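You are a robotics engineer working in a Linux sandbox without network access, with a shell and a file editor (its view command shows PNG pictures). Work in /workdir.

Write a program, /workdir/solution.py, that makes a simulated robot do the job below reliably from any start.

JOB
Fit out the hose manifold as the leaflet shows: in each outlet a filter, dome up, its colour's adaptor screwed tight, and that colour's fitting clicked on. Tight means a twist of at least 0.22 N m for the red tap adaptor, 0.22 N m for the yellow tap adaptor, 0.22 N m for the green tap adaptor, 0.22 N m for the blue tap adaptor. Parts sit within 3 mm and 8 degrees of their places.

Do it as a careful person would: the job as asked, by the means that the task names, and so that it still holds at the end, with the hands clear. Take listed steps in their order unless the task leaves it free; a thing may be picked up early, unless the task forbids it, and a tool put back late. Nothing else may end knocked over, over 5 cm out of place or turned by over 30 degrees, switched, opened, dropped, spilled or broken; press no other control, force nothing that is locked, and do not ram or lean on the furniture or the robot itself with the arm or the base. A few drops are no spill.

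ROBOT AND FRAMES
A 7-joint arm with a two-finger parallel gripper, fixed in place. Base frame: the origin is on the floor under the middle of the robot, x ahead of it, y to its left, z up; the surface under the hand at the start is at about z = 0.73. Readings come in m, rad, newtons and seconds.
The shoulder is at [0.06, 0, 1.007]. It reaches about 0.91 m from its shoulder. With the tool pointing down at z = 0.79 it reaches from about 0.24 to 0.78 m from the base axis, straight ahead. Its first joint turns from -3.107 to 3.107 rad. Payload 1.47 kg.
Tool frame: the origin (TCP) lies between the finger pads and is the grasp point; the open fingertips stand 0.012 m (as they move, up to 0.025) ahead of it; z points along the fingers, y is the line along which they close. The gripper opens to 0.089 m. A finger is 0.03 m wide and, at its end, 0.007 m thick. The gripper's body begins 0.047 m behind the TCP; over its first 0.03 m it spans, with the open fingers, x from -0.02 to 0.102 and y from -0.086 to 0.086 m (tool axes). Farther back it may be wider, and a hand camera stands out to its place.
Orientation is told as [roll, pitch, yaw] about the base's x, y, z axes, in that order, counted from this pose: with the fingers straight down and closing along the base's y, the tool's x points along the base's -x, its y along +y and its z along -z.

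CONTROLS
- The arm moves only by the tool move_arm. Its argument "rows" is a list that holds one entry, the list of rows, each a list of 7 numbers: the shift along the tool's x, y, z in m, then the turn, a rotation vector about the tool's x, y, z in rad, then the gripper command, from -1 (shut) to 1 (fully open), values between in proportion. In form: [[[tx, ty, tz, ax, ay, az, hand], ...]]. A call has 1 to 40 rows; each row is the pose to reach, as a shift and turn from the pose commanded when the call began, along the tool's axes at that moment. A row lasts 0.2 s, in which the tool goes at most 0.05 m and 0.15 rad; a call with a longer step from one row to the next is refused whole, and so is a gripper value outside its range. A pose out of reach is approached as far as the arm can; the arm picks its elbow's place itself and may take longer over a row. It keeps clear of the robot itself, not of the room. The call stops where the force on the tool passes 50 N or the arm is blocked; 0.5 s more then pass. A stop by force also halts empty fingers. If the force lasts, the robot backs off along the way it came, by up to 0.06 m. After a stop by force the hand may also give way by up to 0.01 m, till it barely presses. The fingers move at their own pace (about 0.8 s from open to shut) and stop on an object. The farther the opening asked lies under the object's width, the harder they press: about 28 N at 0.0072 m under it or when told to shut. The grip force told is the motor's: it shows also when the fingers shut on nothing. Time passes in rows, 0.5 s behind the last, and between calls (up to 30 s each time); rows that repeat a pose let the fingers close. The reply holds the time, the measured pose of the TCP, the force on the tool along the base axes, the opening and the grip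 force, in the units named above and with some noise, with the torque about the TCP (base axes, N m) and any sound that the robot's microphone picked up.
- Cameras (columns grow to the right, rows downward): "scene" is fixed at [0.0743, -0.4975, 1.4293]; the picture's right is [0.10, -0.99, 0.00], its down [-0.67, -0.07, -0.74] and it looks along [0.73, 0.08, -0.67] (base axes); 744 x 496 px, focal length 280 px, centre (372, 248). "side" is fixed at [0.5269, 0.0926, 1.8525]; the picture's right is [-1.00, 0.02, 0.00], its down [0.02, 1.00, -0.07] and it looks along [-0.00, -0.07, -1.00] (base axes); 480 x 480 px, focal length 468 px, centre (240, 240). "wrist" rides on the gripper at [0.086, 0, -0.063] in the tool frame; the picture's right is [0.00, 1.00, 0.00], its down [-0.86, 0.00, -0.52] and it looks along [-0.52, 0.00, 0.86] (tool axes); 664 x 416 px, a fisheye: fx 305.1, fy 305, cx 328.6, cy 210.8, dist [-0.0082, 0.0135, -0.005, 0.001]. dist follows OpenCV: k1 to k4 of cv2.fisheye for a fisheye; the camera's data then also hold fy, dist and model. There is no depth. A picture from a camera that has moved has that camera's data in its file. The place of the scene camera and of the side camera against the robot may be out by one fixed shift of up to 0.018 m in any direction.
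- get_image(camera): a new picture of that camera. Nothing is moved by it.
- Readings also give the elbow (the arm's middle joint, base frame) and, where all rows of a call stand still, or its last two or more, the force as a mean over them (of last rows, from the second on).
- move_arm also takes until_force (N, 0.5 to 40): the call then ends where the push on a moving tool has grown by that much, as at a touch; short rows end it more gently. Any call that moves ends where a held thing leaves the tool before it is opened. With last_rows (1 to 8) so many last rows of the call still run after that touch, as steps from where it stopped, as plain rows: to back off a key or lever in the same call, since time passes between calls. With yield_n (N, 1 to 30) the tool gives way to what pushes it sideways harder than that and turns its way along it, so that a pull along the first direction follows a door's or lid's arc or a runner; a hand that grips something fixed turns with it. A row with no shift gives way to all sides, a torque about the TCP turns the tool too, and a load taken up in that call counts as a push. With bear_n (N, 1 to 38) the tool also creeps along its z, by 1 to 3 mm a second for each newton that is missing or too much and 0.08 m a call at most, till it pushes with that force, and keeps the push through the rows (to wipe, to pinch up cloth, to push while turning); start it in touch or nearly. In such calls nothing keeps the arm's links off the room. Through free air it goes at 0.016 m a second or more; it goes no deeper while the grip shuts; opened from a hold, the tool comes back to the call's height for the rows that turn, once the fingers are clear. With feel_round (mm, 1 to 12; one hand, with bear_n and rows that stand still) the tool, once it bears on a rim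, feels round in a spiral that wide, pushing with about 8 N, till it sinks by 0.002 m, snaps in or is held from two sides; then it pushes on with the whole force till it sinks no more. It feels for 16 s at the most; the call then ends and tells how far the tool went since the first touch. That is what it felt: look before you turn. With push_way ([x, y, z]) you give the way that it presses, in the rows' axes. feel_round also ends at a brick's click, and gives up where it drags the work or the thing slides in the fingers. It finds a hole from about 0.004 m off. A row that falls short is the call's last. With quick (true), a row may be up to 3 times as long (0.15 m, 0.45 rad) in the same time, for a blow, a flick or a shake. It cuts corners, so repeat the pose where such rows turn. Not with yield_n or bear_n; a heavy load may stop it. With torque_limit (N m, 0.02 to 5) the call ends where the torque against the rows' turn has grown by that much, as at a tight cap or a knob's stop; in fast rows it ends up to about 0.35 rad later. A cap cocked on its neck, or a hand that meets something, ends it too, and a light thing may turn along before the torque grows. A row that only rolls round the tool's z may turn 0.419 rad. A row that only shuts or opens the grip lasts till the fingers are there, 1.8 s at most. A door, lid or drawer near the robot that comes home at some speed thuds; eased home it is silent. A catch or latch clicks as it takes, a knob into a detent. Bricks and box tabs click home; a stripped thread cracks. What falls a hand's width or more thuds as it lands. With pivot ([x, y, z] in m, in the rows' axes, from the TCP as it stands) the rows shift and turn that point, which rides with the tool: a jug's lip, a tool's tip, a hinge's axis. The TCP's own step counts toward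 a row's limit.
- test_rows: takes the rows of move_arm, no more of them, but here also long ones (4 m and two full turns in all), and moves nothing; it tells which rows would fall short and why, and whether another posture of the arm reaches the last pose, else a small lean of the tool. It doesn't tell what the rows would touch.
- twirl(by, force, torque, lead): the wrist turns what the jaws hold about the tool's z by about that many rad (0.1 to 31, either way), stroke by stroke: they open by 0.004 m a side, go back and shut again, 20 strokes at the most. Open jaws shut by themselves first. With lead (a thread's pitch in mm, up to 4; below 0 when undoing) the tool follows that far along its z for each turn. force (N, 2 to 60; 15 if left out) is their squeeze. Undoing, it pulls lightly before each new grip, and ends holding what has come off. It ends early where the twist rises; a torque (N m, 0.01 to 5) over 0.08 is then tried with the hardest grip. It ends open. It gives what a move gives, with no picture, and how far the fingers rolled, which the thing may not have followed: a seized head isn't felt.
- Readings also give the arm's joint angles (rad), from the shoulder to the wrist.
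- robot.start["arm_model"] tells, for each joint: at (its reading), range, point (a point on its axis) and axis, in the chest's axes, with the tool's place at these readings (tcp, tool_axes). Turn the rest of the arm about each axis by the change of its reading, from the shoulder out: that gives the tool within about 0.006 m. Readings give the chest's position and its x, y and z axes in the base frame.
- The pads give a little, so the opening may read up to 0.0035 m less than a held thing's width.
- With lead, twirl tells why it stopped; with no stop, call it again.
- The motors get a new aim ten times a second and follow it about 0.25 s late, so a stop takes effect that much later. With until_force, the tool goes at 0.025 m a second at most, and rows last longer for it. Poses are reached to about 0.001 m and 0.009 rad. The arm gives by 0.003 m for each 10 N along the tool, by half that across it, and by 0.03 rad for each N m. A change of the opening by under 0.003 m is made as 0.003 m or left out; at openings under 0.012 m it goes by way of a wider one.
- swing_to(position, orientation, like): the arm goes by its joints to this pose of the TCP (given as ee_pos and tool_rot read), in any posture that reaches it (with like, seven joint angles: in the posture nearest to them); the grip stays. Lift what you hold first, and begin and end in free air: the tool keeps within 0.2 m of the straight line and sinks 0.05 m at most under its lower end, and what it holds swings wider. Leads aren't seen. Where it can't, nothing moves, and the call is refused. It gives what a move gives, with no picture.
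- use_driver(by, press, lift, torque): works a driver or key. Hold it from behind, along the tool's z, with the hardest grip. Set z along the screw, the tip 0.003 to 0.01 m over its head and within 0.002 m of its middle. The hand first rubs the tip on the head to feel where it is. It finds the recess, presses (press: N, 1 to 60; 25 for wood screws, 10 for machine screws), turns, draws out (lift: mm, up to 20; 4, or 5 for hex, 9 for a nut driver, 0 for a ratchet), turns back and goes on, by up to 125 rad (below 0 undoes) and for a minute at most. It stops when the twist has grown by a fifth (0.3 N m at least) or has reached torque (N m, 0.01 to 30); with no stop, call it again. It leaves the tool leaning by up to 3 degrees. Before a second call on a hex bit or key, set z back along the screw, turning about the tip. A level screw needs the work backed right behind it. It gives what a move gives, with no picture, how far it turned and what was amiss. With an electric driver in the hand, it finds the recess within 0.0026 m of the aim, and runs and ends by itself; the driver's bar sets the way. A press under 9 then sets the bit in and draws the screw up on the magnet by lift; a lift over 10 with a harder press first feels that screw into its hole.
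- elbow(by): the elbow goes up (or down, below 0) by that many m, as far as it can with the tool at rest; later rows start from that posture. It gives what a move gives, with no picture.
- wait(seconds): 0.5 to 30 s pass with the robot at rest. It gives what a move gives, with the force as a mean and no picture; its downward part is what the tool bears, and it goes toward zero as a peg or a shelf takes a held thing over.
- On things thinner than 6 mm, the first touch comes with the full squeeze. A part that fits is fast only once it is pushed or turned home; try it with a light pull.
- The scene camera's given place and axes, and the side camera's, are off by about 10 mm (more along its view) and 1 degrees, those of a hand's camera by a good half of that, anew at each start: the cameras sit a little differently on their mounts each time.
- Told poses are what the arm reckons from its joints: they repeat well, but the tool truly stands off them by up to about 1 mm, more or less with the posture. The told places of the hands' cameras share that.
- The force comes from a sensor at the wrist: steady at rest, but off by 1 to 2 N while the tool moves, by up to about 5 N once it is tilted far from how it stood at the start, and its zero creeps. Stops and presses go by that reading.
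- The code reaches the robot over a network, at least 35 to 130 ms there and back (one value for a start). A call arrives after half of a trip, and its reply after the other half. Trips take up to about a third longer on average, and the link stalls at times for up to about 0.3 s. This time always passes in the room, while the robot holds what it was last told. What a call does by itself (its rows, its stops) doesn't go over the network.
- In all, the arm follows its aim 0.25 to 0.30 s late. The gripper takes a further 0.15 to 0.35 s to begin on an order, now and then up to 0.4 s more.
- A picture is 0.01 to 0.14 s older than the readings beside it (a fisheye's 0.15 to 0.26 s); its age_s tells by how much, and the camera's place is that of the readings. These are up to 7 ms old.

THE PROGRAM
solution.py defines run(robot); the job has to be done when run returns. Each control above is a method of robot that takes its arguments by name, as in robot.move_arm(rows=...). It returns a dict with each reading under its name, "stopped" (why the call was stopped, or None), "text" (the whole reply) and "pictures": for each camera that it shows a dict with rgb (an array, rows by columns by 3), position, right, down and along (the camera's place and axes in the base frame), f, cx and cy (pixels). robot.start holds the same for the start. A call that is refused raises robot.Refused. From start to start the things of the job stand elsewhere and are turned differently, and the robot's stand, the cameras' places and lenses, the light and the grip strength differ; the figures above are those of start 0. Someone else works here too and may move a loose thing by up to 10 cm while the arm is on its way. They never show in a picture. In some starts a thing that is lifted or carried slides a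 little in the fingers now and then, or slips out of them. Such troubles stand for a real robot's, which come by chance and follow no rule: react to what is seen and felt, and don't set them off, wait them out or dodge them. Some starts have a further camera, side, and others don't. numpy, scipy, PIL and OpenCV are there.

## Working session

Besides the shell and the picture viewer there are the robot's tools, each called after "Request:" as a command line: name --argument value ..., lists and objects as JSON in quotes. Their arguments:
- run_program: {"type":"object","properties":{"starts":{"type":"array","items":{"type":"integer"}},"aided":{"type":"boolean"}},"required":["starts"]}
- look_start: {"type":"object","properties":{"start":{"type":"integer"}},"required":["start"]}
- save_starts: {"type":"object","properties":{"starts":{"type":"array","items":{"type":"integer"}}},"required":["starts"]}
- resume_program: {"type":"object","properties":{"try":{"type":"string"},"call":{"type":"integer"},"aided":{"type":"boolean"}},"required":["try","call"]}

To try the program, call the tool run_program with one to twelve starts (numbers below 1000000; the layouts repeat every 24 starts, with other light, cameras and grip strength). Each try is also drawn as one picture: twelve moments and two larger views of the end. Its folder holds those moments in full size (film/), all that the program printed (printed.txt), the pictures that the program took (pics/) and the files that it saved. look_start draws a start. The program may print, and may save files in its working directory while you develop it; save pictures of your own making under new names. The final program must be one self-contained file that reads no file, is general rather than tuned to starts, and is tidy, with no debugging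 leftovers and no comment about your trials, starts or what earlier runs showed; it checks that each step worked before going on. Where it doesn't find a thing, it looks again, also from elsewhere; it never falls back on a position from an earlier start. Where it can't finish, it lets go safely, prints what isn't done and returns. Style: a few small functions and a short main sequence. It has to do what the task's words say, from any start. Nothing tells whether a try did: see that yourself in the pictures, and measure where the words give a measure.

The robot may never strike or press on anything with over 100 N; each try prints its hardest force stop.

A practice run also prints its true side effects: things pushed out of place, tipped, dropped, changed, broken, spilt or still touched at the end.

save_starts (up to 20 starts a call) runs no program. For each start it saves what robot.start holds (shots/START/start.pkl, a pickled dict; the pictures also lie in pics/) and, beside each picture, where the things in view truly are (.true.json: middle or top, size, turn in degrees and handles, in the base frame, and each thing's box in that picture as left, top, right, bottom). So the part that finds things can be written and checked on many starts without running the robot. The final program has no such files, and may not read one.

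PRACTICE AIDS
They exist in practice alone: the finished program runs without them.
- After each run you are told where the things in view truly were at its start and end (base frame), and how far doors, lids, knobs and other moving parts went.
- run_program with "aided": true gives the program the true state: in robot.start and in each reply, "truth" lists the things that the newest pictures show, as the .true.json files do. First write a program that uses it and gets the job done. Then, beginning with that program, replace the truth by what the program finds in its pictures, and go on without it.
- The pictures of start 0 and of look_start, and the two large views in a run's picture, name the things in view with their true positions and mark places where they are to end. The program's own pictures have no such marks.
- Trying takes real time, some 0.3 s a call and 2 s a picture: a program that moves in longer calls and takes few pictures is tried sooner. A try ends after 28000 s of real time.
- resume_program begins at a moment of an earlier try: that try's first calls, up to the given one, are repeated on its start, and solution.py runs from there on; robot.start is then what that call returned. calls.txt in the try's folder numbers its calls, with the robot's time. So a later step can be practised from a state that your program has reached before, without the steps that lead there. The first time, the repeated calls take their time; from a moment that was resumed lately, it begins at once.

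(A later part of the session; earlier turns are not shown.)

```bash
cd /workdir; cat src/a_shapes.py src/b_arm.py
```

```text
"""Fit out the hose manifold: four filters, then four tap adaptors, then four fittings.

The hand camera is calibrated on the manifold, and everything is located by fitting its outline to
the pictures. Parts that lie on their side or far away are first stood up within easy reach.
Lengths are in metres, angles in radians.
"""
from collections import namedtuple
from itertools import product

import cv2
import numpy as np
from scipy.optimize import least_squares
from scipy.spatial.transform import Rotation

# ---------------------------------------------------------------- shapes

UP = np.array([0.0, 0.0, 1.0])
TABLE_Z = 0.73
BOARD_SIZE = np.array([0.8, 0.32, 0.012])
LEAFLET_SIZE, LEAFLET_LEAN = np.array([0.15, 0.42, 0.3]), 0.4
COLOURS = ("red", "yellow", "green", "blue")

# The manifold's frame lies under its plate, midway between the outlets; x runs from red to blue.
OUTLET_X = dict(zip(COLOURS, (-0.105, -0.035, 0.035, 0.105)))
PLATE_SIZE = np.array([0.324, 0.09, 0.016])
TAG_Y, TAG_Z, TAG_HALF = -0.033, 0.0165, (0.016, 0.009)
BAR_WIDTH, BAR_TOP = 0.032, 0.047
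SEAT_Z, RIM_Z = 0.046, 0.058
HOLE_R, BORE_R, RIM_R = 0.0077, 0.0143, 0.018

# A part is a stack of sections (from, to, lower radius, upper radius, is grey) and is held by one of them.
# Its profile and its marks are circles (height, radius). Fitted, its foot is at `home` on the manifold.
Kind = namedtuple("Kind", "name sections grip length profile marks home tips")


def make_kind(name, sections, grip, marks, home, tips):
    """All in millimetres; `tips` is how far above the foot the fingertips hold it for fitting."""
    sections = [(*(np.array(s[:4]) / 1000), s[4]) for s in sections]
    profile = np.array(list(dict.fromkeys(c for h0, h1, r0, r1, _ in sections for c in ((h0, r0), (h1, r1)))))
    return Kind(name, sections, sections[grip], profile[-1, 0], profile, np.array(marks) / 1000, home / 1000, tips / 1000)


SLEEVE, SOCKET = [(0, 24, 15.7, 15.7, False), (24, 31, 13, 13, True)], [(0, 9.6)]
FILTER = make_kind("filter", [(0, 1.8, 12.4, 12.4, False), (1.8, 12.1, 7.1, 7.1, True), (12.1, 14.9, 7.1, 4.5, True)], 1, [], 46, 5.5)
ADAPTOR = make_kind("adaptor", [(0, 9.8, 12.5, 12.5, False), (9.8, 25.2, 17.6, 17.6, False), (25.2, 44.5, 7.8, 7.8, False),
                                (44.5, 46.5, 7.8, 5.6, False)], 1, [(0, 8.2), (39.5, 7.8), (41.7, 7.8), (46.5, 4.8)], 48.5, 13)
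COUPLER = make_kind("coupler", SLEEVE + [(31, 48.5, 14.1, 14.1, False), (48.5, 50, 14.1, 12.4, False)],
                    0, SOCKET + [(50, 8.1)], 76, 6)
REDUCER = make_kind("reducer", SLEEVE + [(31, 35, 8, 8, False), (35, 37.8, 8, 3.3, False), (37.8, 51.5, 3.3, 3.3, False)],
                    0, SOCKET, 76, 6)
END_STOP = make_kind("end stop", [(0, 27, 15.8, 15.8, False), (27, 31.5, 15.8, 12, False)], 0, SOCKET, 76, 6)
FITTING = dict(zip(COLOURS, (COUPLER, REDUCER, END_STOP, COUPLER)))


class Trouble(Exception):
    """A step did not work out."""


def unit(v):
    v = np.asarray(v, float)
    return v / np.maximum(np.linalg.norm(v, axis=-1, keepdims=True), 1e-12)


def rot(vector):
    return Rotation.from_rotvec(vector).as_matrix()


def rotvec(matrix):
    return Rotation.from_matrix(matrix).as_rotvec()


def yawed(angle):
    return rot(np.multiply.outer(angle, UP))


def bearing(vector):
    return np.arctan2(vector[1], vector[0])


def angle_between(a, b):
    return np.arccos(np.clip(np.sum(unit(a) * unit(b), -1), -1, 1))


def turn_onto(a, b):
    """The shortest rotation that takes direction a to direction b."""
    return rot(unit(np.cross(a, b) + [1e-9, 0, 0]) * angle_between(a, b)[..., None])


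def grid(*ranges):
    return np.stack(np.meshgrid(*ranges, indexing="ij"), -1).reshape(-1, len(ranges))


def circle(radius, z, count):
    """Points on a level circle round the z axis, and their tangents."""
    a = np.linspace(0, 2 * np.pi, count, endpoint=False)
    return np.c_[radius * np.cos(a), radius * np.sin(a), 0 * a + z], np.c_[-np.sin(a), np.cos(a), 0 * a]


def rectangle(middle, half, step):
    """Points on the sides of a level rectangle, and their tangents."""
    pieces = []
    for k in (0, 1):
        along, across = np.eye(3)[k], np.eye(3)[1 - k]
        t, side = grid(np.linspace(-0.8, 0.8, int(2 * half[k] / step)) * half[k], [-half[1 - k], half[1 - k]]).T
        pieces.append((middle + np.outer(t, along) + np.outer(side, across), np.tile(along, (len(t), 1))))
    return joined(pieces)


def joined(pieces):
    return tuple(np.concatenate(column) for column in zip(*pieces))


def outside_by(excess):
    """Signed distance to a solid, from how far a point exceeds each of its extents."""
    return np.linalg.norm(np.maximum(excess, 0), axis=-1) + np.minimum(excess.max(-1), 0)


def box_distance(points, middle, size):
    return outside_by(np.abs(points - middle) - np.asarray(size) / 2)


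def cylinder_distance(points, radius, z0, z1):
    return outside_by(np.stack([np.hypot(points[..., 0], points[..., 1]) - radius,
                                np.abs(points[..., 2] - (z0 + z1) / 2) - (z1 - z0) / 2], -1))


class Body:
    """A rigid thing with its origin p and axes R in the base frame."""

    def __init__(self, p, R):
        self.p, self.R = np.array(p, float), np.array(R, float)

    def local(self, points):
        return (points - self.p) @ self.R

    def world(self, points):
        return np.asarray(points) @ self.R.T + self.p

    @property
    def axis(self):
        return self.R[:, 2]

    def hides(self, points, eye):
        """Which of these points (own frame) the body itself hides from the eye."""
        steps = np.arange(0.001, 0.07, 0.0012)[:, None]
        return self.contains(points[:, None] + unit(eye - points)[:, None] * steps).any(1)


class Board(Body):
    """Its origin is the middle of its top."""

    def outline(self, eye):
        return rectangle(np.zeros(3), BOARD_SIZE / 2, 0.012)

    def distance(self, points):
        return box_distance(self.local(points), -UP * BOARD_SIZE / 2, BOARD_SIZE)

    def inset(self, points):
        """How far inside the board's edge the points are, seen from above."""
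        return -outside_by(np.abs(self.local(points)[..., :2]) - BOARD_SIZE[:2] / 2)


class Leaflet(Body):
    """Its origin is the middle of its front foot edge; x points into it, z up its face."""

    def __init__(self, p, R, width):
        super().__init__(p, R)
        self.size = np.array([LEAFLET_SIZE[0], width, LEAFLET_SIZE[2]])

    def distance(self, points):
        return box_distance(self.local(points), self.size * [0.5, 0, 0.5], self.size)

    def hulls(self):
        return [self.world(grid([0, 0.05], np.linspace(-0.5, 0.5, 9) * self.size[1], [0, self.size[2]]))]


class Manifold(Body):
    """The parts fitted to it are given in its own frame."""

    def __init__(self, p, R, fitted=()):
        super().__init__(p, R)
        self.fitted = list(fitted)

    def home(self, kind, colour):
        """A part of that kind as it sits in that outlet, in the manifold's frame."""
        middle = [OUTLET_X[colour], 0, kind.home + kind.length / 2]
        return Part(kind, "black" if kind is FILTER else colour, middle, UP)

    def top(self, x):
        return max([RIM_Z] + [part.p[2] - part.base[2] for part in self.fitted if abs(part.p[0] - x) < 0.02])

    def contains(self, points):
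        solid = box_distance(points, UP * BAR_TOP / 2, [0.27, BAR_WIDTH, BAR_TOP]) < 0
        for x in OUTLET_X.values():
            r, z = np.hypot(points[..., 0] - x, points[..., 1]), points[..., 2]
            solid |= (r < RIM_R - 0.0005) & (z < RIM_Z - 0.001)
            solid &= ~((r < BORE_R) & (z > SEAT_Z - 0.002))
        for part in self.fitted:
            solid |= part.contains(part.local(points))
        return solid

    def outline(self, eye):
        pieces = []
        for x in OUTLET_X.values():
            pieces.append(rectangle(np.array([x, TAG_Y, TAG_Z]), TAG_HALF, 0.003))
            rings = [circle(BORE_R, RIM_Z - 0.0007, 16), circle(RIM_R - 0.0002, RIM_Z - 0.0007, 16), circle(HOLE_R, SEAT_Z, 24)]
            shown = 3 if self.top(x) == RIM_Z else 2 if self.top(x) < RIM_Z + 0.01 else 0
            pieces += [(points + [x, 0, 0], tangents) for points, tangents in rings[:shown]]
        for part in self.fitted:
            if part.kind is not FILTER:
                points, tangents = part.outline(part.local(eye))
                pieces.append((part.world(points[::3]), tangents[::3] @ part.R.T))
        points, tangents = joined(pieces)
        seen = ~self.hides(points, eye)
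        return points[seen], tangents[seen]

    def distance(self, points):
        points = self.local(points)
        solids = [box_distance(points, UP * PLATE_SIZE / 2, PLATE_SIZE),
                  box_distance(points, [-0.015, 0, BAR_TOP / 2], [0.3, BAR_WIDTH, BAR_TOP])]
        solids += [cylinder_distance(points - [x, 0, 0], RIM_R, 0, self.top(x)) for x in OUTLET_X.values()]
        return np.min(solids, 0)

    def hulls(self):
        """Sets of points whose convex hulls cover it."""
        hulls = [grid([x, x + 0.081], [-0.046, 0.046], [0, 0.017]) for x in (-0.162, -0.081, 0, 0.081)]
        hulls += [grid([x, x + 0.077], [-0.02, 0.02], [0, BAR_TOP + 0.002]) for x in (-0.17, -0.093, -0.016, 0.061)]
        hulls += [np.vstack([circle(0.021, z, 10)[0] for z in (0.02, self.top(x) + 0.002)]) + [x, 0, 0]
                  for x in OUTLET_X.values()]
        return [self.world(hull) for hull in hulls]


class Part(Body):
    """Its origin is midway along its axis, which points to the end that is uppermost once fitted."""

    def __init__(self, kind, colour, p, axis):
        super().__init__(p, turn_onto(UP, axis))
        self.kind, self.colour = kind, colour
        self.base = -UP * kind.length / 2

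    def __str__(self):
        return self.kind.name if self.kind is FILTER else f"{self.colour} {self.kind.name}"

    def at(self, p, axis):
        return Part(self.kind, self.colour, p, axis)

    def seen_from(self, frame):
        """This part in the frame's own coordinates."""
        return self.at(frame.local(self.p), self.axis @ frame.R)

    def carried_by(self, frame):
        """This part, given in the frame's coordinates, in the base frame."""
        return self.at(frame.world(self.p), frame.R @ self.axis)

    @property
    def foot(self):
        return self.world(self.base)

    def hulls(self):
        return [self.world(np.vstack([circle(r, h, 24)[0] for h, r in self.kind.profile]) + self.base)]

    def depth(self, axis):
        """How far the part reaches below its middle with its axis that way."""
        h, r = self.kind.profile.T
        return np.max(r * np.hypot(axis[0], axis[1]) - (h + self.base[2]) * axis[2])

    def contains(self, points):
        h, r = self.kind.profile.T
        radius = np.interp(points[..., 2] - self.base[2], h + 1e-8 * np.arange(len(h)), r, left=0, right=0)
        return np.hypot(points[..., 0], points[..., 1]) < radius - 0.0002

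    def outline(self, eye):
        pieces = [circle(r, h, max(10, int(r * 2000))) for h, r in [*self.kind.profile, *self.kind.marks]]
        x, y, z = eye - self.base
        for h0, h1, r0, r1, _ in self.kind.sections:
            slope = (r1 - r0) / (h1 - h0)
            cosine = (r0 + slope * (z - h0)) / max(np.hypot(x, y), 1e-6)
            if abs(cosine) < 1:
                h, a = grid(np.arange(h0 + 0.001, h1, 0.002), np.arctan2(y, x) + np.arccos(cosine) * np.array([-1, 1])).T
                out = np.c_[np.cos(a), np.sin(a), 0 * a]
                pieces.append((out * (r0 + slope * (h - h0))[:, None] + np.outer(h, UP), out * slope + UP))
        points, tangents = joined(pieces)
        seen = ~self.hides(points + self.base, eye)
        return points[seen] + self.base, tangents[seen]

    def distance(self, points):
        points = self.local(points) - self.base
        return np.min([cylinder_distance(points, r0, h0, h1) for h0, h1, r0, _, _ in self.kind.sections], 0)


# ---------------------------------------------------------------- arm and gripper

TOOL_DOWN = np.diag([-1.0, 1.0, -1.0])
FULL_OPENING = 0.089
PAD_HALF_WIDTH, PAD_LENGTH = 0.015, 0.038
CAMERA_AT, CAMERA_SIGHT = np.array([0.086, 0.0, -0.063]), unit([-0.52, 0.0, 0.86])


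def fingertip(opening):
    """How far the fingertips stand ahead of the TCP; they swing on links."""
    return np.sqrt(0.055 ** 2 - (opening / 2 - 0.009) ** 2) - 0.0299


def tool_axes(heading, lean=0.0, roll=0.0):
    """Fingers down with the camera toward the heading; a lean lifts the camera's side."""
    return yawed(heading + np.pi) @ TOOL_DOWN @ rot([0, lean, 0]) @ rot([roll, 0, 0])


def hand_spheres(opening):
    """Rows of x, y, z, radius that cover the hand and wrist, in the tool frame."""
    tip, face = fingertip(opening), opening / 2
    side = [(x, face + outer * (0.007 + 0.15 * back), tip - back, 0.0)
            for x, outer, back in grid([-0.015, -0.005, 0.005, 0.015], [0, 1], [0, 0.01, 0.025, 0.04])]
    side += [(x, y, -0.057, 0.011) for x, y in grid([-0.014, 0.014], [0.012, 0.043])]
    side += [(0, face + 0.02, tip - 0.06, 0.02), (0, 0.054 + 0.45 * face, -0.056, 0.013), (0, 0.027, -0.082, 0.033),
             (0, 0.02, -0.112, 0.039), (0, 0.014, -0.14, 0.044), (-0.048, 0.005, -0.093, 0.017), (-0.048, 0.005, -0.111, 0.017)]
    middle = [(0.097, 0, -0.082, 0.027), (0.06, 0, -0.105, 0.015), (0, 0, -0.172, 0.06)]
    middle += [(0, 0, -z, 0.052) for z in (0.21, 0.25, 0.29)]
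    return np.vstack([side, np.array(side) * [1, -1, 1, 1], middle])


class Kinematics:
    """The arm's model, worked on many postures at once."""

    def __init__(self, start):
        model, axes, origin = start["arm_model"], np.array(start["chest axes"]), np.array(start["chest position"])
        self.at = np.array(model["at"])
        self.low, self.high = np.array(model["range"]).T
        self.points, self.axes = model["point"] @ axes + origin, unit(model["axis"] @ axes)
        self.tcp, self.tool = model["tcp"] @ axes + origin, rot(rotvec((model["tool_axes"] @ axes).T))
        self.shoulder = self.points[1]

    def forward(self, q):
        """TCP, tool axes, and a point on each joint's axis with that axis."""
        R, shift, points, axes = np.tile(np.eye(3), (len(q), 1, 1)), 0.0, [], []
        for j in range(7):
            points.append(R @ self.points[j] + shift)
            axes.append(R @ self.axes[j])
            R = R @ rot(np.outer(q[:, j] - self.at[j], self.axes[j]))
            shift = points[-1] - R @ self.points[j]
        return R @ self.tcp + shift, R @ self.tool, np.stack(points, 1), np.stack(axes, 1)

    def solve(self, p, R, near=None):
        """Elbow-up postures for these poses, and which of them truly get there."""
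        p, R = np.reshape(p, (-1, 3)), np.reshape(R, (-1, 3, 3))
        q = np.zeros((len(p), 7)) + ([0, 0.3, 0, 1.5, 0, 1.2, 0] if near is None else near)
        if near is None:
            wrist = p - 0.25 * R[:, :, 2] - self.shoulder
            q[:, 0] = np.arctan2(wrist[:, 1], wrist[:, 0])
            rest = self.forward(q)[1].transpose(0, 2, 1) @ R
            q[:, 6] = np.arctan2(rest[:, 1, 0] - rest[:, 0, 1], rest[:, 0, 0] + rest[:, 1, 1])
        for step in range(30):
            tcp, tool, points, axes = self.forward(q)
            error = np.hstack([p - tcp, 0.3 * rotvec(R @ tool.transpose(0, 2, 1))])[..., None]
            Jt = np.concatenate([np.cross(axes, tcp[:, None] - points), 0.3 * axes], 2)
            J, pull = Jt.transpose(0, 2, 1), (q * [0, 0, -0.3, 0, -0.05, 0, 0] * (step < 22))[..., None]
            change = (pull + Jt @ np.linalg.solve(J @ Jt + 2e-4 * np.eye(6), error - J @ pull))[..., 0]
            q = q + change / np.maximum(1, 2 * np.abs(change).max(1, keepdims=True))
            q[:, 6] = (q[:, 6] + np.pi) % (2 * np.pi) - np.pi
            q[:, :6] = np.clip(q[:, :6], np.maximum(self.low + 0.12, [-9, -9, -9, 0.62, -9, -9, -9])[:6], self.high[:6] - 0.15)
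        return q, (np.linalg.norm(error[..., 0], axis=1) < 0.001) & (np.abs(q[:, 6]) < self.high[6] - 0.15)

    def arm_spheres(self, q):
        """Middles and radii of spheres that cover the forearm."""
        _, _, points, axes = self.forward(q)
        elbow, wrist = points[:, 3], points[:, 5]
        middles = [wrist + side * axes[:, 5] for side in (-0.04, 0.04)]
        middles += [wrist + share * (elbow - wrist) for share in (0.2, 0.45, 0.7, 1.0)]
        return np.stack(middles, 1), np.array([0.06, 0.06, 0.08, 0.085, 0.085, 0.08])


class Arm:
    """Moves in the base frame, with the newest readings."""

    def __init__(self, robot):
        self.robot, self.reply = robot, robot.start
        self.model = Kinematics(robot.start)
        self.aim, self.asked = self.tool, FULL_OPENING
        self.held, self.heard = None, ""
        self.mount, self.balance = np.zeros(6), np.ones(3, np.float32)

    def call(self, control, aim=None, **arguments):
        """Runs a control and keeps track of the commanded pose, which the next rows count from."""
        try:
            self.reply = getattr(self.robot, control)(**arguments)
        except self.robot.Refused as refusal:
            raise Trouble(f"{control} was refused: {refusal}") from None
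        self.heard += str(self.reply.get("heard", ""))
        aim = aim or self.aim
        there = np.linalg.norm(aim.p - self.p) < 0.0015 and np.linalg.norm(rotvec(aim.R.T @ self.R)) < 0.01
        self.aim = aim if there and not self.reply["stopped"] else self.tool
        return self.reply

    @property
    def p(self):
        return np.array(self.reply["ee_pos"])

    @property
    def R(self):
        return Rotation.from_euler("xyz", self.reply["tool_rot"]).as_matrix() @ TOOL_DOWN

    @property
    def tool(self):
        return Body(self.p, self.R)

    @property
    def q(self):
        return np.array(self.reply["joint angles"])

    @property
    def opening(self):
        return self.reply["gripper_width"]

    @property
    def gripping(self):
        return self.reply["finger_force"] > 2 and self.opening > self.asked + 0.001

    def rows(self, steps, **options):
        """Runs steps of shift and turn in the tool's axes; tells why they were stopped, if so."""
        hand = float(np.clip(2 * self.asked / FULL_OPENING - 1, -1, 1))
        aim = Body(self.aim.world(steps[-1][:3]), self.aim.R @ rot(steps[-1][3:]))
        return self.call("move_arm", aim, rows=[[[*map(float, s), hand] for s in steps]], **options)["stopped"]

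    def move(self, p, R=None, step=0.025, turn=0.1, **options):
        """Goes straight to the pose; tells why it was stopped, if so."""
        way = np.r_[self.aim.local(p), np.zeros(3) if R is None else rotvec(self.aim.R.T @ R)]
        count = min(40, 1 + int(max(np.linalg.norm(way[:3]) / step, np.linalg.norm(way[3:]) / turn)))
        return self.rows([way * k / count for k in range(1, count + 1)], **options)

    def swing(self, q):
        """Goes to the posture by the joints; where that is refused, row by row along the same way."""
        p, R = self.model.forward(np.linspace(self.q, q, 61)[1:])[:2]
        angles = Rotation.from_matrix(R[-1] @ TOOL_DOWN).as_euler("xyz")
        try:
            pose = dict(position=p[-1].tolist(), orientation=angles.tolist(), like=q.tolist())
            return self.call("swing_to", Body(p[-1], R[-1]), **pose)["stopped"]
        except Trouble:
            log('REFUSED', self.q, q)
            halves = (slice(0, 30), slice(30, 60))
            stops = (self.rows(np.c_[self.aim.local(p[k]), rotvec(self.aim.R.T @ R[k])]) for k in halves)
            return next(filter(None, stops), None)

    def grip(self, opening):
        self.asked = opening
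        self.rows([np.zeros(6)] * 2)

    def force(self):
        """The force on the tool at rest."""
        return np.array(self.call("wait", seconds=0.5)["mean force"])

    def look(self):
        self.force()
        picture = self.robot.get_image(camera="wrist")["pictures"]["wrist"]
        return View(picture, self.mount, self.balance, self.tool, self.opening)
```

```bash
cd /workdir; cat src/c_vision.py
```

```text
# ---------------------------------------------------------------- pictures

# hue from, hue to (degrees) and least saturation, once the board is balanced to its own colour
HUES = {"red": (-25, 14, 0.33), "yellow": (37, 65, 0.56), "green": (80, 170, 0.22), "blue": (190, 255, 0.33)}
BOARD_RGB = np.array([1.0, 0.8, 0.57])


class View:
    """A picture of the hand camera. All share its mount (a shift and turn off the told place) and colour balance."""

    def __init__(self, picture, mount, balance, tool, opening):
        self.mount, self.balance, self.tool, self.opening = mount, balance, tool, opening
        self.told = Body(picture["position"], rot(rotvec(np.c_[picture["right"], picture["down"], picture["along"]])))
        self.focal = np.array([picture["f"], picture["fy"]])
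        self.centre = np.array([picture["cx"], picture["cy"]]) - 0.5
        self.bend = np.r_[np.asarray(picture["dist"])[::-1], 1.0]
        self.rgb = picture["rgb"]
        self.size = np.array(self.rgb.shape[1::-1])

    @property
    def eye(self):
        return Body(self.told.world(self.mount[:3]), self.told.R @ rot(self.mount[3:]))

    def project(self, points):
        x = self.eye.local(points)
        off_axis = np.arctan2(np.hypot(x[..., 0], x[..., 1]), x[..., 2])[..., None]
        return unit(x[..., :2]) * off_axis * np.polyval(self.bend, off_axis ** 2) * self.focal + self.centre

    def rays(self, pixels):
        x = (pixels - self.centre) / self.focal
        off_axis = bent = np.linalg.norm(x, axis=-1, keepdims=True)
        for _ in range(3):
            off_axis = bent / np.polyval(self.bend, off_axis ** 2)
        return np.concatenate([unit(x) * np.sin(off_axis), np.cos(off_axis)], -1) @ self.eye.R.T

    def on_level(self, pixels, z):
        rays = self.rays(pixels)
        return self.eye.p + rays * (z - self.eye.p[2]) / np.minimum(rays[..., 2:], -1e-3)

    def shows(self, points, margin=0.001):
        """Which points are inside the picture and not behind a finger."""
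        pixels = self.project(points)
        seen = np.all((pixels > 6) & (pixels < self.size - [7, 40]), -1)
        seen &= np.linalg.norm((pixels - self.centre) / self.focal, axis=-1) < 1.0
        eye, tip, face = self.tool.local(self.eye.p), fingertip(self.opening), self.opening / 2
        way = self.tool.local(points) - eye + 1e-9
        for low, high in (([-0.015, face, tip - 0.02], [0.015, face + 0.008, tip]),
                          ([-0.015, face, tip - 0.05], [0.015, face + 0.016, tip - 0.015]),
                          ([-0.018, face, -0.1], [0.018, face + 0.045, tip - 0.043])):
            for mirror in (np.ones(3), np.array([1, -1, 1])):
                a, b = ((np.array(low) - margin) * mirror - eye) / way, ((np.array(high) + margin) * mirror - eye) / way
                seen &= np.minimum(a, b).max(-1) > np.minimum(np.maximum(a, b).min(-1), 0.97)
        return seen

    def hsv(self):
        hsv = cv2.cvtColor(cv2.GaussianBlur(self.rgb * self.balance / 255, (0, 0), 0.7), cv2.COLOR_RGB2HSV)
        hsv[..., 0] = (hsv[..., 0] + 60) % 360 - 60
        return hsv

    def masks(self):
        """For each colour, and for grey and black, which pixels show it."""
        hue, saturation, value = cv2.split(self.hsv())
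        masks = {colour: (hue > low) & (hue < high) & (saturation > least) & (value > 0.06)
                 for colour, (low, high, least) in HUES.items()}
        plain = ~masks["green"] & ~masks["blue"] & ~masks["red"]
        around = cv2.medianBlur((200 * value).astype(np.uint8), 81) / 200
        masks["black"] = plain & (saturation < 0.4) & (value < 0.62 * around)
        masks["grey"] = plain & ((saturation < 0.25) | (hue > 80)) & (value > 0.5 * around)
        return {colour: mask.astype(np.float32) for colour, mask in masks.items()}

    def free_of(self, screens):
        """The pixels that show none of these bodies."""
        mask = np.ones(self.rgb.shape[:2], np.float32)
        for hull in (hull for screen in screens for hull in screen.hulls()):
            cv2.fillConvexPoly(mask, cv2.convexHull(np.round(self.project(hull)).astype(np.int32)), 0)
        return mask

    def edges(self, pixels, normals, reach):
        """How far along each normal the best edge lies, and how strong it is."""
        image = cv2.GaussianBlur(self.rgb.astype(np.float32), (0, 0), 0.6)
        image = 1.6 * image - image.mean(2, keepdims=True)
        t = np.arange(-reach - 1, reach + 1.1, 0.5)
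        lines = pixels[:, None] + normals[:, None] * t[:, None]
        across = (normals[:, ::-1] * [-1, 1])[:, None]
        profiles = sum(sample(image, lines + k * across, cv2.INTER_CUBIC) for k in (-1, 0, 1)) / 3
        slope, t = np.linalg.norm(profiles[:, 2:] - profiles[:, :-2], axis=2), t[2:-2]
        before, here, after = slope[:, :-2], slope[:, 1:-1], slope[:, 2:]
        peaks = here * (here >= before) * (here >= after)
        best = np.arange(len(pixels)), np.argmax(peaks * np.exp(-0.75 * (t / reach) ** 2), 1)
        finer = (before - after)[best] / np.minimum((before - 2 * here + after)[best], -1e-6)
        return t[best[1]] + 0.25 * np.clip(finer, -2, 2), peaks[best]


def sample(image, pixels, method=cv2.INTER_LINEAR):
    """The image's values at a two-dimensional array of pixels."""
    return cv2.remap(image, pixels.astype(np.float32), None, method)


def blobs(mask, least):
    """Middles and areas of the mask's patches."""
    _, _, stats, middles = cv2.connectedComponentsWithStats(mask.astype(np.uint8))
    areas = stats[1:, cv2.CC_STAT_AREA]
    return middles[1:][areas >= least], areas[areas >= least]


def edge_terms(body, view, reach, screens):
    """Per outline point: how its pixel follows the body's pose, its edge's offset and strength."""
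    eye = view.eye.p
    points, tangents = body.outline(body.local(eye))
    points, tangents = body.world(points), tangents @ body.R.T
    seen = view.shows(points)
    for screen in screens:
        seen &= ~screen.hides(screen.local(points), screen.local(eye))
    if not seen.any():
        return np.zeros((0, 6)), np.zeros(0), np.zeros(0)
    points, tangents = points[seen], tangents[seen]
    pixels = view.project(points)
    normals = unit(view.project(points + 1e-5 * tangents) - pixels)[:, ::-1] * [-1, 1]
    slopes = np.stack([np.sum((view.project(points + 1e-5 * e) - pixels) * normals, 1) for e in np.eye(3)], 1) * 1e5
    return np.hstack([slopes, np.cross(points - body.p, slopes)]), *view.edges(pixels, normals, reach)


def refine(body, views, spread, axes=np.eye(3), reaches=(5, 3, 2, 2), screens=()):
    """Moves the body's outline onto the pictures' edges; tells what share of it then lies on one.

    The spread says how far the pose may be off, as shifts and turns along the given axes.
    """
    basis = np.kron(np.eye(2), axes) * spread
    moved = np.zeros(6)
    for reach in reaches:
        J, offsets, strengths = joined([edge_terms(body, view, reach, screens) for view in views])
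        if len(offsets) < 20:
            return 0.0
        J, change = J @ basis, np.zeros(6)
        for scale in (reach, reach / 2, reach / 4, reach / 5):
            weights = np.minimum(strengths / 15, 1) ** 2 / (1 + ((offsets - J @ change) / scale) ** 2) / scale
            change = np.linalg.solve(J.T * weights @ J + 8 * np.eye(6), J.T * weights @ offsets - 8 * moved)
        moved += change
        body.p, body.R = body.p + (basis @ change)[:3], rot((basis @ change)[3:]) @ body.R
    return np.mean((np.abs(offsets - J @ change) < 0.9) & (strengths > 3))


def top_view(views, values, z, xs, ys, screens=()):
    """Per-pixel values of several pictures, averaged on a level grid; NaN where none shows it."""
    points = grid(xs, ys, [z]).reshape(len(xs), len(ys), 3)
    total, weight = 0.0, 0.0
    for view in views:
        pixels = view.project(points)
        share = view.shows(points, 0.006) * sample(view.free_of(screens), pixels) * unit(view.eye.p - points)[..., 2] ** 8
        value = sample(values(view), pixels).reshape(*share.shape, -1)
        total, weight = total + share[..., None] * value, weight + share[..., None]
    return np.squeeze(total / np.where(weight > 0, weight, np.nan))


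# ---------------------------------------------------------------- finding the board and the manifold

def find_board(views, z):
    """The rectangle whose inside is yellower than the table round it."""
    cell = 0.005
    xs, ys = np.arange(0.2, 1.05, cell), np.arange(-0.75, 0.85, cell)
    hue = top_view(views, lambda view: view.hsv()[..., 0], z, xs, ys)
    hue = np.nan_to_num(np.clip(hue - np.nanmedian(hue), -7, 7)).astype(np.float32)
    offsets = np.arange(-90, 91) * cell
    best = None
    for yaw in np.radians(np.arange(0, 180, 1.5)):
        inset = Board(np.zeros(3), yawed(yaw)).inset(grid(offsets, offsets, [0])).reshape(len(offsets), -1)
        inner, outer = (inset > 0) & (inset < 0.03), (inset < 0) & (inset > -0.03)
        contrast = cv2.filter2D(hue, -1, inner / inner.sum() - outer / outer.sum(), borderType=cv2.BORDER_CONSTANT)
        _, score, _, (j, i) = cv2.minMaxLoc(contrast)
        if best is None or score > best[0]:
            best = score, Board([xs[i], ys[j], z], yawed(yaw))
    if best[0] < 2:
        return None
    refine(best[1], views, [0.01, 0.01, 1e-6, 1e-6, 1e-6, 0.02], reaches=(5, 3, 2))
    return best[1]


def balance_colours(views, board):
    points = board.world(grid(np.linspace(-0.36, 0.36, 40), np.linspace(-0.13, 0.13, 15), [0]))
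    colours = [sample(view.rgb, view.project(points)[None])[0][view.shows(points, 0.006)] for view in views]
    gains = BOARD_RGB / np.median(np.vstack(colours), 0)
    views[0].balance[:] = gains / gains.mean()


def find_table_ends(views, board):
    """The y at which the table's wood ends on either side of the board; a wall may stand there."""
    ends = []
    for side in (-1, 1):
        ys = board.p[1] + side * (BOARD_SIZE[0] / 2 + np.arange(0.04, 0.3, 0.005))
        saturation = top_view(views, lambda view: view.hsv()[..., 1], TABLE_Z, board.p[0] + np.linspace(-0.15, 0.15, 31), ys)
        profile = np.median(np.nan_to_num(saturation), 0)
        ends.append(ys[np.argmax(np.r_[profile[:-1] < 0.75 * np.median(profile[:12]), True])])
    return ends


def far_side(board):
    """A stand-in for the leaflet that keeps the hand out of all the room behind the board."""
    return Leaflet([board.p[0] + BOARD_SIZE[1] / 2 + 0.03, board.p[1], TABLE_Z], rot([0, LEAFLET_LEAN, 0]), BOARD_SIZE[0])


def find_leaflet(views, board):
    """The foot edge of the white sheet behind the board."""
    xs = board.p[0] + BOARD_SIZE[1] / 2 + np.arange(-0.03, 0.13, 0.003)
    ys = board.p[1] + np.arange(-0.45, 0.45, 0.003)
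    saturation, value = np.moveaxis(top_view(views, lambda view: view.hsv()[..., 1:], TABLE_Z, xs, ys), 2, 0)
    white = (saturation < 0.7 * np.nanpercentile(saturation, 80)) & (value > np.nanpercentile(value, 30))
    white &= (board.inset(grid(xs, ys, [TABLE_Z])) < -0.005).reshape(white.shape)
    white = cv2.morphologyEx(white.astype(np.uint8), cv2.MORPH_OPEN, np.ones((2, 9)))
    columns = np.flatnonzero(white.any(0))
    x, y = xs[white.argmax(0)[columns]], ys[columns]
    best = np.zeros(len(x), bool)
    for i in range(0, len(x) - 50, 3):
        on_line = np.abs(x - x[i] - (y - y[i]) * (x[i + 50] - x[i]) / (y[i + 50] - y[i])) < 0.005
        best = max(best, on_line, key=np.sum)
    if best.sum() < 90:
        return far_side(board)
    slope, offset = np.polyfit(y[best], x[best], 1)
    middle, width = (y[best].max() + y[best].min()) / 2, max(np.ptp(y[best]), 2 * LEAFLET_SIZE[1] - np.ptp(y[best]))
    return Leaflet([offset + slope * middle - 0.003, middle, TABLE_Z], yawed(-slope) @ rot([0, LEAFLET_LEAN, 0]), width)


def manifold_match(manifold, view, masks, shifts=np.zeros((1, 2))):
    """For each shift in pixels, how well the tags and the bar show their colours."""
    brass = np.maximum(masks["yellow"], (view.rgb.min(2) > 110) & (view.rgb[..., 0] > 215))
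    patches = [(masks[c], grid(x + np.linspace(-0.014, 0.014, 5), TAG_Y + np.linspace(-0.007, 0.007, 4), [TAG_Z]))
               for c, x in OUTLET_X.items()]
    patches.append((brass, grid(np.add.outer([-0.07, 0, 0.07], [-0.01, 0, 0.01]).ravel(), [-0.013, 0, 0.013], [BAR_TOP])))
    score = 0.0
    for mask, points in patches:
        pixels = view.project(manifold.world(points))
        score = score + sample(mask, pixels + shifts[:, None]).mean(1) / len(patches)
    return score


def find_manifold(views, z):
    """The best pose that a pair of patches gives, taken for two of the colour tags."""
    best = 0.55, None, None
    for view in views:
        masks = view.masks()
        spots = {c: view.on_level(blobs(masks[c], 15)[0], z + TAG_Z) for c in ("red", "green", "blue")}
        for first, second in (("red", "blue"), ("red", "green"), ("green", "blue")):
            apart = OUTLET_X[second] - OUTLET_X[first]
            for a, b in ((a, b) for a in spots[first] for b in spots[second]):
                if abs(np.linalg.norm(b - a) / apart - 1) < 0.12:
                    R = yawed(np.arctan2(*(b - a)[1::-1]))
                    manifold = Manifold((a + b) / 2 - R @ [OUTLET_X[first] + apart / 2, TAG_Y, TAG_Z], R)
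                    score = manifold_match(manifold, view, masks)[0]
                    if score > best[0]:
                        best = score, manifold, view
    _, manifold, view = best
    if manifold is not None:
        refine(manifold, [view], [0.01, 0.01, 0.005, 0.03, 0.05, 0.05], manifold.R)
    return manifold


def sight_manifold(manifold, view):
    """The manifold as this one picture shows it, up to some centimetres from its supposed place."""
    shifts = grid(np.arange(-44, 45, 2), np.arange(-44, 45, 2))
    score = manifold_match(manifold, view, view.masks(), shifts)
    middle = manifold.world(UP * TAG_Z)
    shift = shifts[score > score.max() - 0.02].mean(0)
    seen = Manifold(manifold.p + view.on_level(view.project(middle) + shift, middle[2]) - middle, manifold.R, manifold.fitted)
    share = refine(seen, [view], [0.01, 0.01, 0.01, 0.05, 0.05, 0.05], reaches=(9, 6, 4, 3, 2, 2))
    return seen if share > 0.55 else None


def solve_mount(sightings, z):
    """Sets the camera's mount so that the pictures agree on one manifold (at height z, if it is level)."""
    marks = np.vstack([grid(list(OUTLET_X.values()), [0], [SEAT_Z, RIM_Z]),
                       grid(list(OUTLET_X.values()), [TAG_Y - 0.009, TAG_Y + 0.009], [TAG_Z])])
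    pixels = [view.project(seen.world(marks)) for view, seen in sightings]
    shown = [view.shows(seen.world(marks)) for view, seen in sightings]
    mount, first = sightings[0][0].mount, sightings[0][1]

    def posed(x):
        return Manifold(first.p + x[6:9], rot(x[9:]) @ first.R)

    def misfit(x, level):
        mount[:] = x[:6]
        points = posed(x).world(marks)
        errors = [(view.project(points) - seen)[used].ravel() for (view, _), seen, used in zip(sightings, pixels, shown)]
        return np.concatenate(errors + [x[:6] * 30, np.full(20, level * 2000 * (posed(x).p[2] - z))])

    x, level = np.r_[mount, np.zeros(6)], False
    for _ in range(2):
        x = least_squares(misfit, x, loss="soft_l1", f_scale=0.4, x_scale=1e-3, args=(level,)).x
        level = angle_between(posed(x).axis, UP) < 0.02
    return posed(x), np.sqrt(np.mean(misfit(x, False) ** 2))


# ---------------------------------------------------------------- finding the parts

def silhouette(part, view, corner, size):
    """A window of the picture as the part would fill it: 1 for its colour and 2 for grey."""
    window = np.zeros((size, size), np.uint8)
    level = (part.local(view.eye.p) - part.base)[2]
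    ring = circle(1.0, 0.0, 16)[0]
    sections = sorted(part.kind.sections, key=lambda s: -max(s[0] - level, level - s[1]))
    points = np.array([[ring * s[2] + UP * s[0], ring * s[3] + UP * s[1]] for s in sections]).reshape(-1, 32, 3)
    for pixels, section in zip(view.project(part.world(points + part.base)) - corner, sections):
        cv2.fillConvexPoly(window, cv2.convexHull(np.round(pixels * 8).astype(np.int32)), 1 + section[4], shift=3)
    return window


class Patch:
    """The colours that a picture shows round a place, to be matched with parts."""

    def __init__(self, view, colour, place, play, screens=()):
        self.view = view
        scale = view.focal[0] / np.linalg.norm(place - view.eye.p)
        self.size, self.play = int(0.08 * scale), int(play * scale)
        self.rim = np.ones((2 * max(1, round(0.0025 * scale)) + 1,) * 2, np.uint8)
        self.corner = np.round(view.project(place) - self.size / 2)
        span = np.arange(-self.play, self.size + self.play)
        pixels = self.corner + np.stack(np.meshgrid(span, span), -1)
        known = view.shows(view.eye.p + view.rays(pixels) * view.focal[0] / scale, 0.002)
        known = known * sample(view.free_of(screens), pixels)
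        masks = view.masks()
        self.grey = sample(masks["grey"], pixels) * known
        self.colour = sample(masks[colour], pixels) * known
        self.known = known

    def match(self, part):
        """How well the part fits at its best shift (1 is perfect), and its middle's pixel then."""
        window = silhouette(part, self.view, self.corner, self.size)
        solid = np.minimum(window, 1)
        rim = (cv2.dilate(solid, self.rim) - solid).astype(np.float32)
        own = (window == 1).astype(np.float32)
        band = solid - own
        gain = cv2.matchTemplate(self.colour, own - band - rim, cv2.TM_CCORR)
        if band.any():
            gain += cv2.matchTemplate(self.grey, band, cv2.TM_CCORR)
        shown = cv2.matchTemplate(self.known, own + band, cv2.TM_CCORR)
        _, score, _, shift = cv2.minMaxLoc(gain / np.maximum(shown, 0.8 * solid.sum()))
        return score, self.view.project(part.p) + shift - self.play


def meeting_point(views, pixels, z):
    """Where the rays through these pixels meet, leaning to the level z where they say little."""
    A, b = 0.01 * np.outer(UP, UP), 0.01 * UP * z
    for view, pixel in zip(views, pixels):
        ray = view.rays(pixel)
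        across = np.eye(3) - np.outer(ray, ray)
        A, b = A + across, b + across @ view.eye.p
    return np.linalg.solve(A, b)


def trial_axes():
    rings = [circle(np.sin(tilt), np.cos(tilt), count)[0] for tilt, count in
             ((0.0, 1), (0.45, 6), (0.95, 12), (np.pi / 2, 20), (2.05, 14), (np.pi, 1))]
    return np.vstack(rings)


def likeness(part, views, screens):
    return np.mean([Patch(view, part.colour, part.p, 0.002, screens).match(part)[0] for view in views])


def recognise(scene, views, colour, place, tries):
    """The part of that colour near the place, with how well it matches the pictures and rests on the ground."""
    screens = [scene.manifold, scene.leaflet]

    def rated(part, spread, bonus=0.0):
        share = refine(part, views, spread, reaches=(4, 3, 2, 2))
        return (likeness(part, views, screens) + share) / 2 - 20 * scene.gap(part) + bonus, part

    patches = [Patch(view, colour, place, 0.018, screens) for view in views]
    kinds = [FILTER] if colour == "black" else [ADAPTOR, FITTING[colour]]
    trials = []
    for part in (Part(kind, colour, place, axis) for kind in kinds for axis in trial_axes()):
        scores, pixels = zip(*(patch.match(part) for patch in patches))
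        part.p = meeting_point(views, pixels, scene.floor(place) + part.depth(part.axis))
        trials.append((np.mean(scores) - 8 * scene.gap(part), part))
    chosen = []
    for _, part in sorted(trials, key=lambda trial: -trial[0]):
        if len(chosen) < tries and not any(c.kind is part.kind and c.axis @ part.axis > 0.94 for c in chosen):
            chosen.append(part)
    results = sorted((rated(part, [0.005] * 3 + [0.25] * 3) for part in chosen), key=lambda result: -result[0])
    best = results[0][1]
    results += [rated(best.at(best.p, way * best.axis), [0.005] * 3 + [0.25] * 3) for way in (1, -1)]
    for part in [part for _, part in results if part.axis[2] > 0.9][:2]:
        standing = part.at([*part.p[:2], scene.floor(part.p) - part.base[2]], UP)
        results.append(rated(standing, [0.005, 0.005] + [1e-6] * 4, bonus=0.06))
    return max(results, key=lambda result: result[0])


def colour_spots(views, xs, ys, z, screens):
    """Colour and place of each patch on the table that could be a part."""
    names = (*COLOURS, "black")
    maps = top_view(views, lambda view: np.dstack([*map(view.masks().get, names)]), z, xs, ys, screens)
    cell = xs[1] - xs[0]
    spots = []
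    for k, colour in enumerate(names):
        mask = cv2.morphologyEx((maps[..., k] > 0.35).astype(np.uint8), cv2.MORPH_CLOSE, np.ones((5, 5)))
        for (j, i), area in zip(*blobs(mask, 1e-4 / cell ** 2)):
            if area * cell ** 2 < 0.005:
                spots.append((colour, np.array([xs[0] + i * cell, ys[0] + j * cell, z])))
    return spots
```

```bash
cd /workdir; cat src/d_plan.py
```

```text
# ---------------------------------------------------------------- planning

HOVER = 0.06
Grasp = namedtuple("Grasp", "p R way q width opening")
Landing = namedtuple("Landing", "part R q")


class Scene:
    """Where everything is thought to be."""

    def __init__(self, board, manifold, leaflet, ends):
        self.board, self.manifold, self.leaflet, self.ends = board, manifold, leaflet, ends
        self.parts = []
        self.reserved = []  # bodies whose room is kept free
        self.blocked = []  # hand poses that turned out not to be free
        self.unchecked = None  # the part last put in, until it is known to sit well

    def floor(self, points):
        return self.board.p[2] - BOARD_SIZE[2] * (self.board.inset(points) < 0.002)

    def ground_distance(self, points):
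        return np.minimum(points[..., 2] - self.board.p[2] + BOARD_SIZE[2], self.board.distance(points))

    def gap(self, part):
        """By how much the part floats over the ground or sinks into it."""
        points = part.hulls()[0]
        return abs(np.min(points[:, 2] - self.floor(points)))

    def clearance(self, points, radii, skip=None, headroom=0.002):
        """The room, up to 0.03, that each set of spheres has beyond a small safety margin."""
        radii = np.broadcast_to(radii, points.shape[:-1])
        y = points[..., 1]
        room = np.min([self.ground_distance(points) - headroom, self.leaflet.distance(points) - 0.006,
                       y - self.ends[0] - 0.02, self.ends[1] - y - 0.02], 0) - radii
        for body in [self.manifold, *self.reserved, *(part for part in self.parts if part is not skip)]:
            extent = 0.06 if isinstance(body, Part) else 0.22
            near = np.linalg.norm(points - body.p, axis=-1) < extent + radii
            room[near] = np.minimum(room[near], body.distance(points[near]) - radii[near] - 0.003)
        return np.minimum(room.min(-1), 0.03)

    def hand_room(self, p, R, opening, skip=None, held=None, headroom=0.002):
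        spheres = hand_spheres(opening)
        if held is not None:
            spheres = np.vstack([spheres, np.c_[held.hulls()[0][::3], np.zeros(8 * len(held.kind.profile))]])
        return self.clearance(spheres[:, :3] @ R.swapaxes(-1, -2) + p[..., None, :], spheres[:, 3], skip, headroom)

    def spots(self, part):
        """Level, free places within easy reach where the part could be put down."""
        points = grid(self.board.p[0] + np.arange(-0.24, 0.1, 0.04), self.board.p[1] + np.arange(-0.36, 0.37, 0.04), [0])
        points[:, 2] = self.floor(points)
        free = np.abs(self.board.inset(points)) > 0.035
        free &= np.abs(np.hypot(points[:, 0], points[:, 1]) - 0.54) < 0.16
        for body in [self.manifold, *self.reserved, *(other for other in self.parts if other is not part)]:
            free &= body.distance(points + 0.015 * UP) > 0.06
        return points[free]


def workable(scene, model, p, R, way, opening, skip=None, rise=HOVER):
    """For hand poses that are approached along `way`: postures, and a cost that is infinite if they won't do."""
    room = np.min([scene.hand_room(p + back * way, R, opening, skip) for back in (0, rise / 3, rise)], 0)
    for pose in scene.blocked:
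        room[(np.linalg.norm(p - pose.p, axis=1) < 0.012) & (np.linalg.norm(rotvec(pose.R.T @ R), axis=1) < 0.3)] = -1
    q, cost = np.zeros((len(p), 7)), np.full(len(p), np.inf)
    free = np.flatnonzero(room > 0)
    if len(free):
        low, there = model.solve(p[free], R[free])
        q[free], above = model.solve((p + rise * way)[free], R[free])
        good = there & above & (np.abs(q[free] - low).max(1) < 0.6) & (scene.clearance(*model.arm_spheres(low), skip) > 0)
        strain = np.maximum(0, 0.9 - low[:, 3]) + 0.3 * np.maximum(0, np.abs(low[:, 6]) - 2.3) + np.maximum(0, -1.1 - low[:, 5])
        cost[free] = np.where(good, strain + 60 * np.maximum(0, 0.005 - room[free]), np.inf)
    return q, cost


def grip_width(kind):
    return 2 * kind.grip[2]


def pad_cover(spots, span):
    """How well (0 to 2) a pad holds each line of contact that is `span` long; its points count from the fingertip."""
    inside = -outside_by(np.abs(spots[..., ::2] - [0, -PAD_LENGTH / 2]) - [PAD_HALF_WIDTH, PAD_LENGTH / 2 - 0.0015])
    return np.minimum((inside > 0).mean(1) * max(1, span / 0.016), 1) + np.clip(inside.max(1) / 0.008, 0, 1)


def grasps_on(scene, model, part, stances, line, width, opening):
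    """Costs and grasps that cover a line of contact, for hand axes and how far above its foot the pads must stay."""
    spots = grid(np.linspace(-0.014, 0.014, 15), [0], np.r_[-20:-8:2, -8:7] / 1000)
    tips = grid([-PAD_HALF_WIDTH, PAD_HALF_WIDTH], np.array([-1, 1]) * (opening / 2 + 0.007), [fingertip(opening - 0.008)])
    pad = grid([-PAD_HALF_WIDTH, PAD_HALF_WIDTH], [0], fingertip(width) - np.array([0, PAD_LENGTH]))
    found = []
    for R, above_foot in stances:
        p = line.mean(0) - (spots + UP * fingertip(width)) @ R.T
        score = pad_cover(spots[:, None] + (line - line.mean(0)) @ R, np.linalg.norm(line[-1] - line[0])) - 10 * np.abs(spots[:, 0])
        score *= ((p[:, None] + pad @ R.T - part.foot) @ part.axis).min(1) > above_foot
        score *= scene.ground_distance(p[:, None] + tips @ R.T).min(1) > (0.003 if opening > width + 0.01 else 0.0022)
        if score.max() > 0.9:
            found.append((p[score.argmax()], R, 2 - score.max() + 1.5 * abs(R[2, 1]) + 0.5 * (1 + R[2, 2])))
    if not found:
        return []
    p, R, cost = map(np.array, zip(*found))
    way = unit(UP - R[:, :, 1] * R[:, 2:, 1] - 0.6 * R[:, :, 2])
    q, strain = workable(scene, model, p, R, way, opening, part)
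    return [(cost[i] + strain[i], Grasp(p[i], R[i], way[i], q[i], width, opening)) for i in np.flatnonzero(np.isfinite(strain))]


def side_grasps(scene, model, part, spare):
    """Grasps across the part's grip; a filter that has fallen over is taken by its ring."""
    by_dome = part.kind is FILTER and part.axis[2] > 0.3
    low, high, radius = part.kind.sections[0][:3] if part.kind is FILTER and not by_dome else part.kind.grip[:3]
    upper = unit(UP - part.axis * part.axis[2] + 1e-6 * part.R[:, 0])
    across = rot(np.outer(np.radians(np.arange(0, 360, 10)), part.axis)) @ np.cross(upper, part.axis)
    stances = []
    for slant, y in product(np.radians(np.r_[-165:-70:15, -70:71:5, 75:166:15]), across[np.abs(across[:, 2]) < 0.55]):
        along = np.array([np.sin(slant), 0, -np.cos(slant)])
        R = np.c_[part.axis, y, np.cross(part.axis, y)] @ np.array([along, [0, 1, 0], np.cross(along, [0, 1, 0])])
        if R[2, 2] < -0.3:
            stances.append((R, 0.004 if by_dome or abs(slant) < 1.3 and high > 0.004 else -1))
    line = part.foot + np.outer(np.linspace(low, high, 12), part.axis)
    return grasps_on(scene, model, part, stances, line, 2 * radius, 2 * radius + spare + 0.005 * by_dome)


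def end_grasps(scene, model, part, spare):
    """Grasps from end to end of a lying part."""
    if abs(part.axis[2]) > 0.6:
        return []
    points = part.hulls()[0]
    along = points @ unit(part.axis * [1, 1, 0])
    ends = [points[np.abs(along - extreme) < 0.002].mean(0) for extreme in (along.min(), along.max())]
    stances = [(tool_axes(bearing(part.axis) + turn, lean), -1) for turn, lean in grid([-np.pi / 2, np.pi / 2], np.arange(-0.6, 1.1, 0.15))]
    return grasps_on(scene, model, part, stances, np.mean(ends, 0)[None], np.ptp(along), np.ptp(along) + spare)


def top_grasp(scene, model, part):
    """A grasp straight down an upright part, as is needed to fit it, or None."""
    if part.axis[2] < np.cos(0.15):
        return None
    width = grip_width(part.kind)
    turns = np.radians(np.arange(-180, 180, 15))
    R = tool_axes(bearing(part.p) + turns)
    p = np.tile(part.foot + UP * (part.kind.tips + fingertip(width)), (len(R), 1))
    q, cost = workable(scene, model, p, R, UP, width + 0.02, part)
    best = np.argmin(cost + 0.1 * np.abs(turns))
    return Grasp(p[best], R[best], UP, q[best], width, width + 0.02) if np.isfinite(cost[best]) else None


def can_stand_up(scene, model, part, spots, headings):
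    """Whether the part could be stood up if it lay at these spots with its foot toward these headings."""
    cost = 0.0
    for lean, height in ((0.96, 0.03), (-0.61, 0.036)):
        R = tool_axes(headings, lean)
        cost = cost + workable(scene, model, spots + UP * height, R, UP, 0.05, part)[1]
    return cost


def landing_lean(along, tilt):
    """The hand's lean at which a part, with its axis that way in the hand, is tilted that far from upright."""
    slant = np.arctan2(along[0], -along[2])
    return slant - np.sign(slant) * tilt if abs(along[1]) < 0.7 else 0.0


def best_landing(scene, model, part, hand, width, tilt):
    """The best way to put the part down from a hand at this pose, with its axis that far from upright."""
    middle, along, opening = (part.p - hand.p) @ hand.R, part.axis @ hand.R, width + 0.021
    drop = 0.01 if part.kind is FILTER and tilt < 1 and width > grip_width(FILTER) + 0.005 else 0.0
    spots = scene.spots(part)
    if not len(spots):
        return None
    index, headings = grid(np.arange(len(spots)), np.radians(np.arange(-180, 180, 30))).T
    spots = spots[index.astype(int)]
    R = tool_axes(headings, landing_lean(along, tilt))
    axes = R @ along
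    places = spots + UP * (part.depth(axes[0]) + drop)
    p = places - R @ middle
    cost = 1.5 * np.linalg.norm(spots - part.p, axis=1) + 1.5 * np.linalg.norm(spots - scene.manifold.p, axis=1)
    cost += 0.1 * np.linalg.norm(rotvec(R @ hand.R.T), axis=1)
    free = np.flatnonzero(scene.hand_room(p, R, opening, part) > 0)
    order = free[np.argsort(cost[free])]
    for batch in np.split(order, range(150, len(order), 150)) if len(order) else []:
        q, strain = workable(scene, model, p[batch], R[batch], UP, opening, part)
        if axes[0, 2] < 0.3:
            strain += can_stand_up(scene, model, part, spots[batch], np.arctan2(-axes[batch, 1], -axes[batch, 0]))
        best = np.argmin(cost[batch] + strain)
        if np.isfinite(strain[best]):
            i = batch[best]
            return Landing(part.at(places[i], axes[i]), R[i], q[best])
    return None


def plan_move(scene, model, part):
    """A grasp and a landing that leave the part upright in easy reach, or else lying ready for that; or None."""
    tilts = (0.0, 0.35, 0.7, 2.1) if part.kind is FILTER else (0.0, np.pi / 2)
    for spare, grasps in product((0.013, 0.007), (side_grasps, end_grasps)):
        options = sorted(grasps(scene, model, part, spare), key=lambda option: option[0])
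        for worst, tilt in product((1.6, np.inf), tilts):
            tried = set()
            for cost, grasp in options:
                lean = round(landing_lean(part.axis @ grasp.R, tilt), 2)
                if cost < worst and -0.65 < lean < 1.15 and lean not in tried and len(tried) < 6:
                    tried.add(lean)
                    landing = best_landing(scene, model, part, grasp, grasp.width, tilt)
                    if landing is not None:
                        return grasp, landing
    return None


def plan_landing(scene, model, held, hand, width):
    """Some way to put down the held part, upright if possible."""
    for tilt in (0.0, np.pi / 2, 0.3, 2.1, 0.7, 1.2, 2.6):
        landing = best_landing(scene, model, held.carried_by(hand), hand, width, tilt)
        if landing is not None:
            return landing
    raise Trouble(f"nowhere to put the {held}")


def plan_slide(scene):
    """The nearest pose with all outlets over the board (None if they are), and the parts in the way there."""
    manifold = scene.manifold
    yaw, ends = bearing(manifold.R[:, 0]), grid([OUTLET_X["red"], OUTLET_X["blue"]], [0], [0])
    if scene.board.inset(manifold.world(ends)).min() > 0.012 and np.hypot(*manifold.world(ends).T[:2]).max() < 0.72:
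        return None, []
    moves = grid(np.linspace(-0.04, 0.16, 21), np.linspace(-0.14, 0.14, 15), np.radians(np.linspace(-90, 90, 25)))
    outlets = ends @ yawed(yaw + moves[:, 2]).swapaxes(1, 2) + (manifold.p + moves * [1, 1, 0])[:, None]
    inset, reach = scene.board.inset(outlets).min(1), np.linalg.norm(outlets[..., :2], axis=2).max(1)
    cost = np.linalg.norm(moves * [1, 1, 0.12], axis=1) + 2 * np.maximum(0, 0.04 - inset) + 2 * np.maximum(0, reach - 0.66)
    moves, cost = (value[(inset > 0.022) & (reach < 0.71)] for value in (moves, cost))
    places = np.array([part.p for part in scene.parts]).reshape(-1, 3)
    radii = np.array([0.014 if part.kind is FILTER else 0.03 for part in scene.parts])
    room = np.ones((len(moves), len(places)))
    for share in np.linspace(0, 1, 9):
        offsets = (places - (manifold.p + share * moves * [1, 1, 0])[:, None]) @ yawed(yaw + share * moves[:, 2])
        gap = outside_by(np.abs(offsets[..., :2]) - PLATE_SIZE[:2] / 2) - radii
        allowed = np.minimum(gap - 0.002, 0.008) if share == 0 else allowed
        room = np.minimum(room, gap - allowed)
    best = np.argmin(cost + np.sum(room < 0, 1) + np.sum(np.maximum(0, 0.025 - gap), 1))
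    target = Manifold([*(manifold.p[:2] + moves[best, :2]), scene.board.p[2]], yawed(yaw + moves[best, 2]))
    return target, [part for part, left in zip(scene.parts, room[best]) if left < 0]
```

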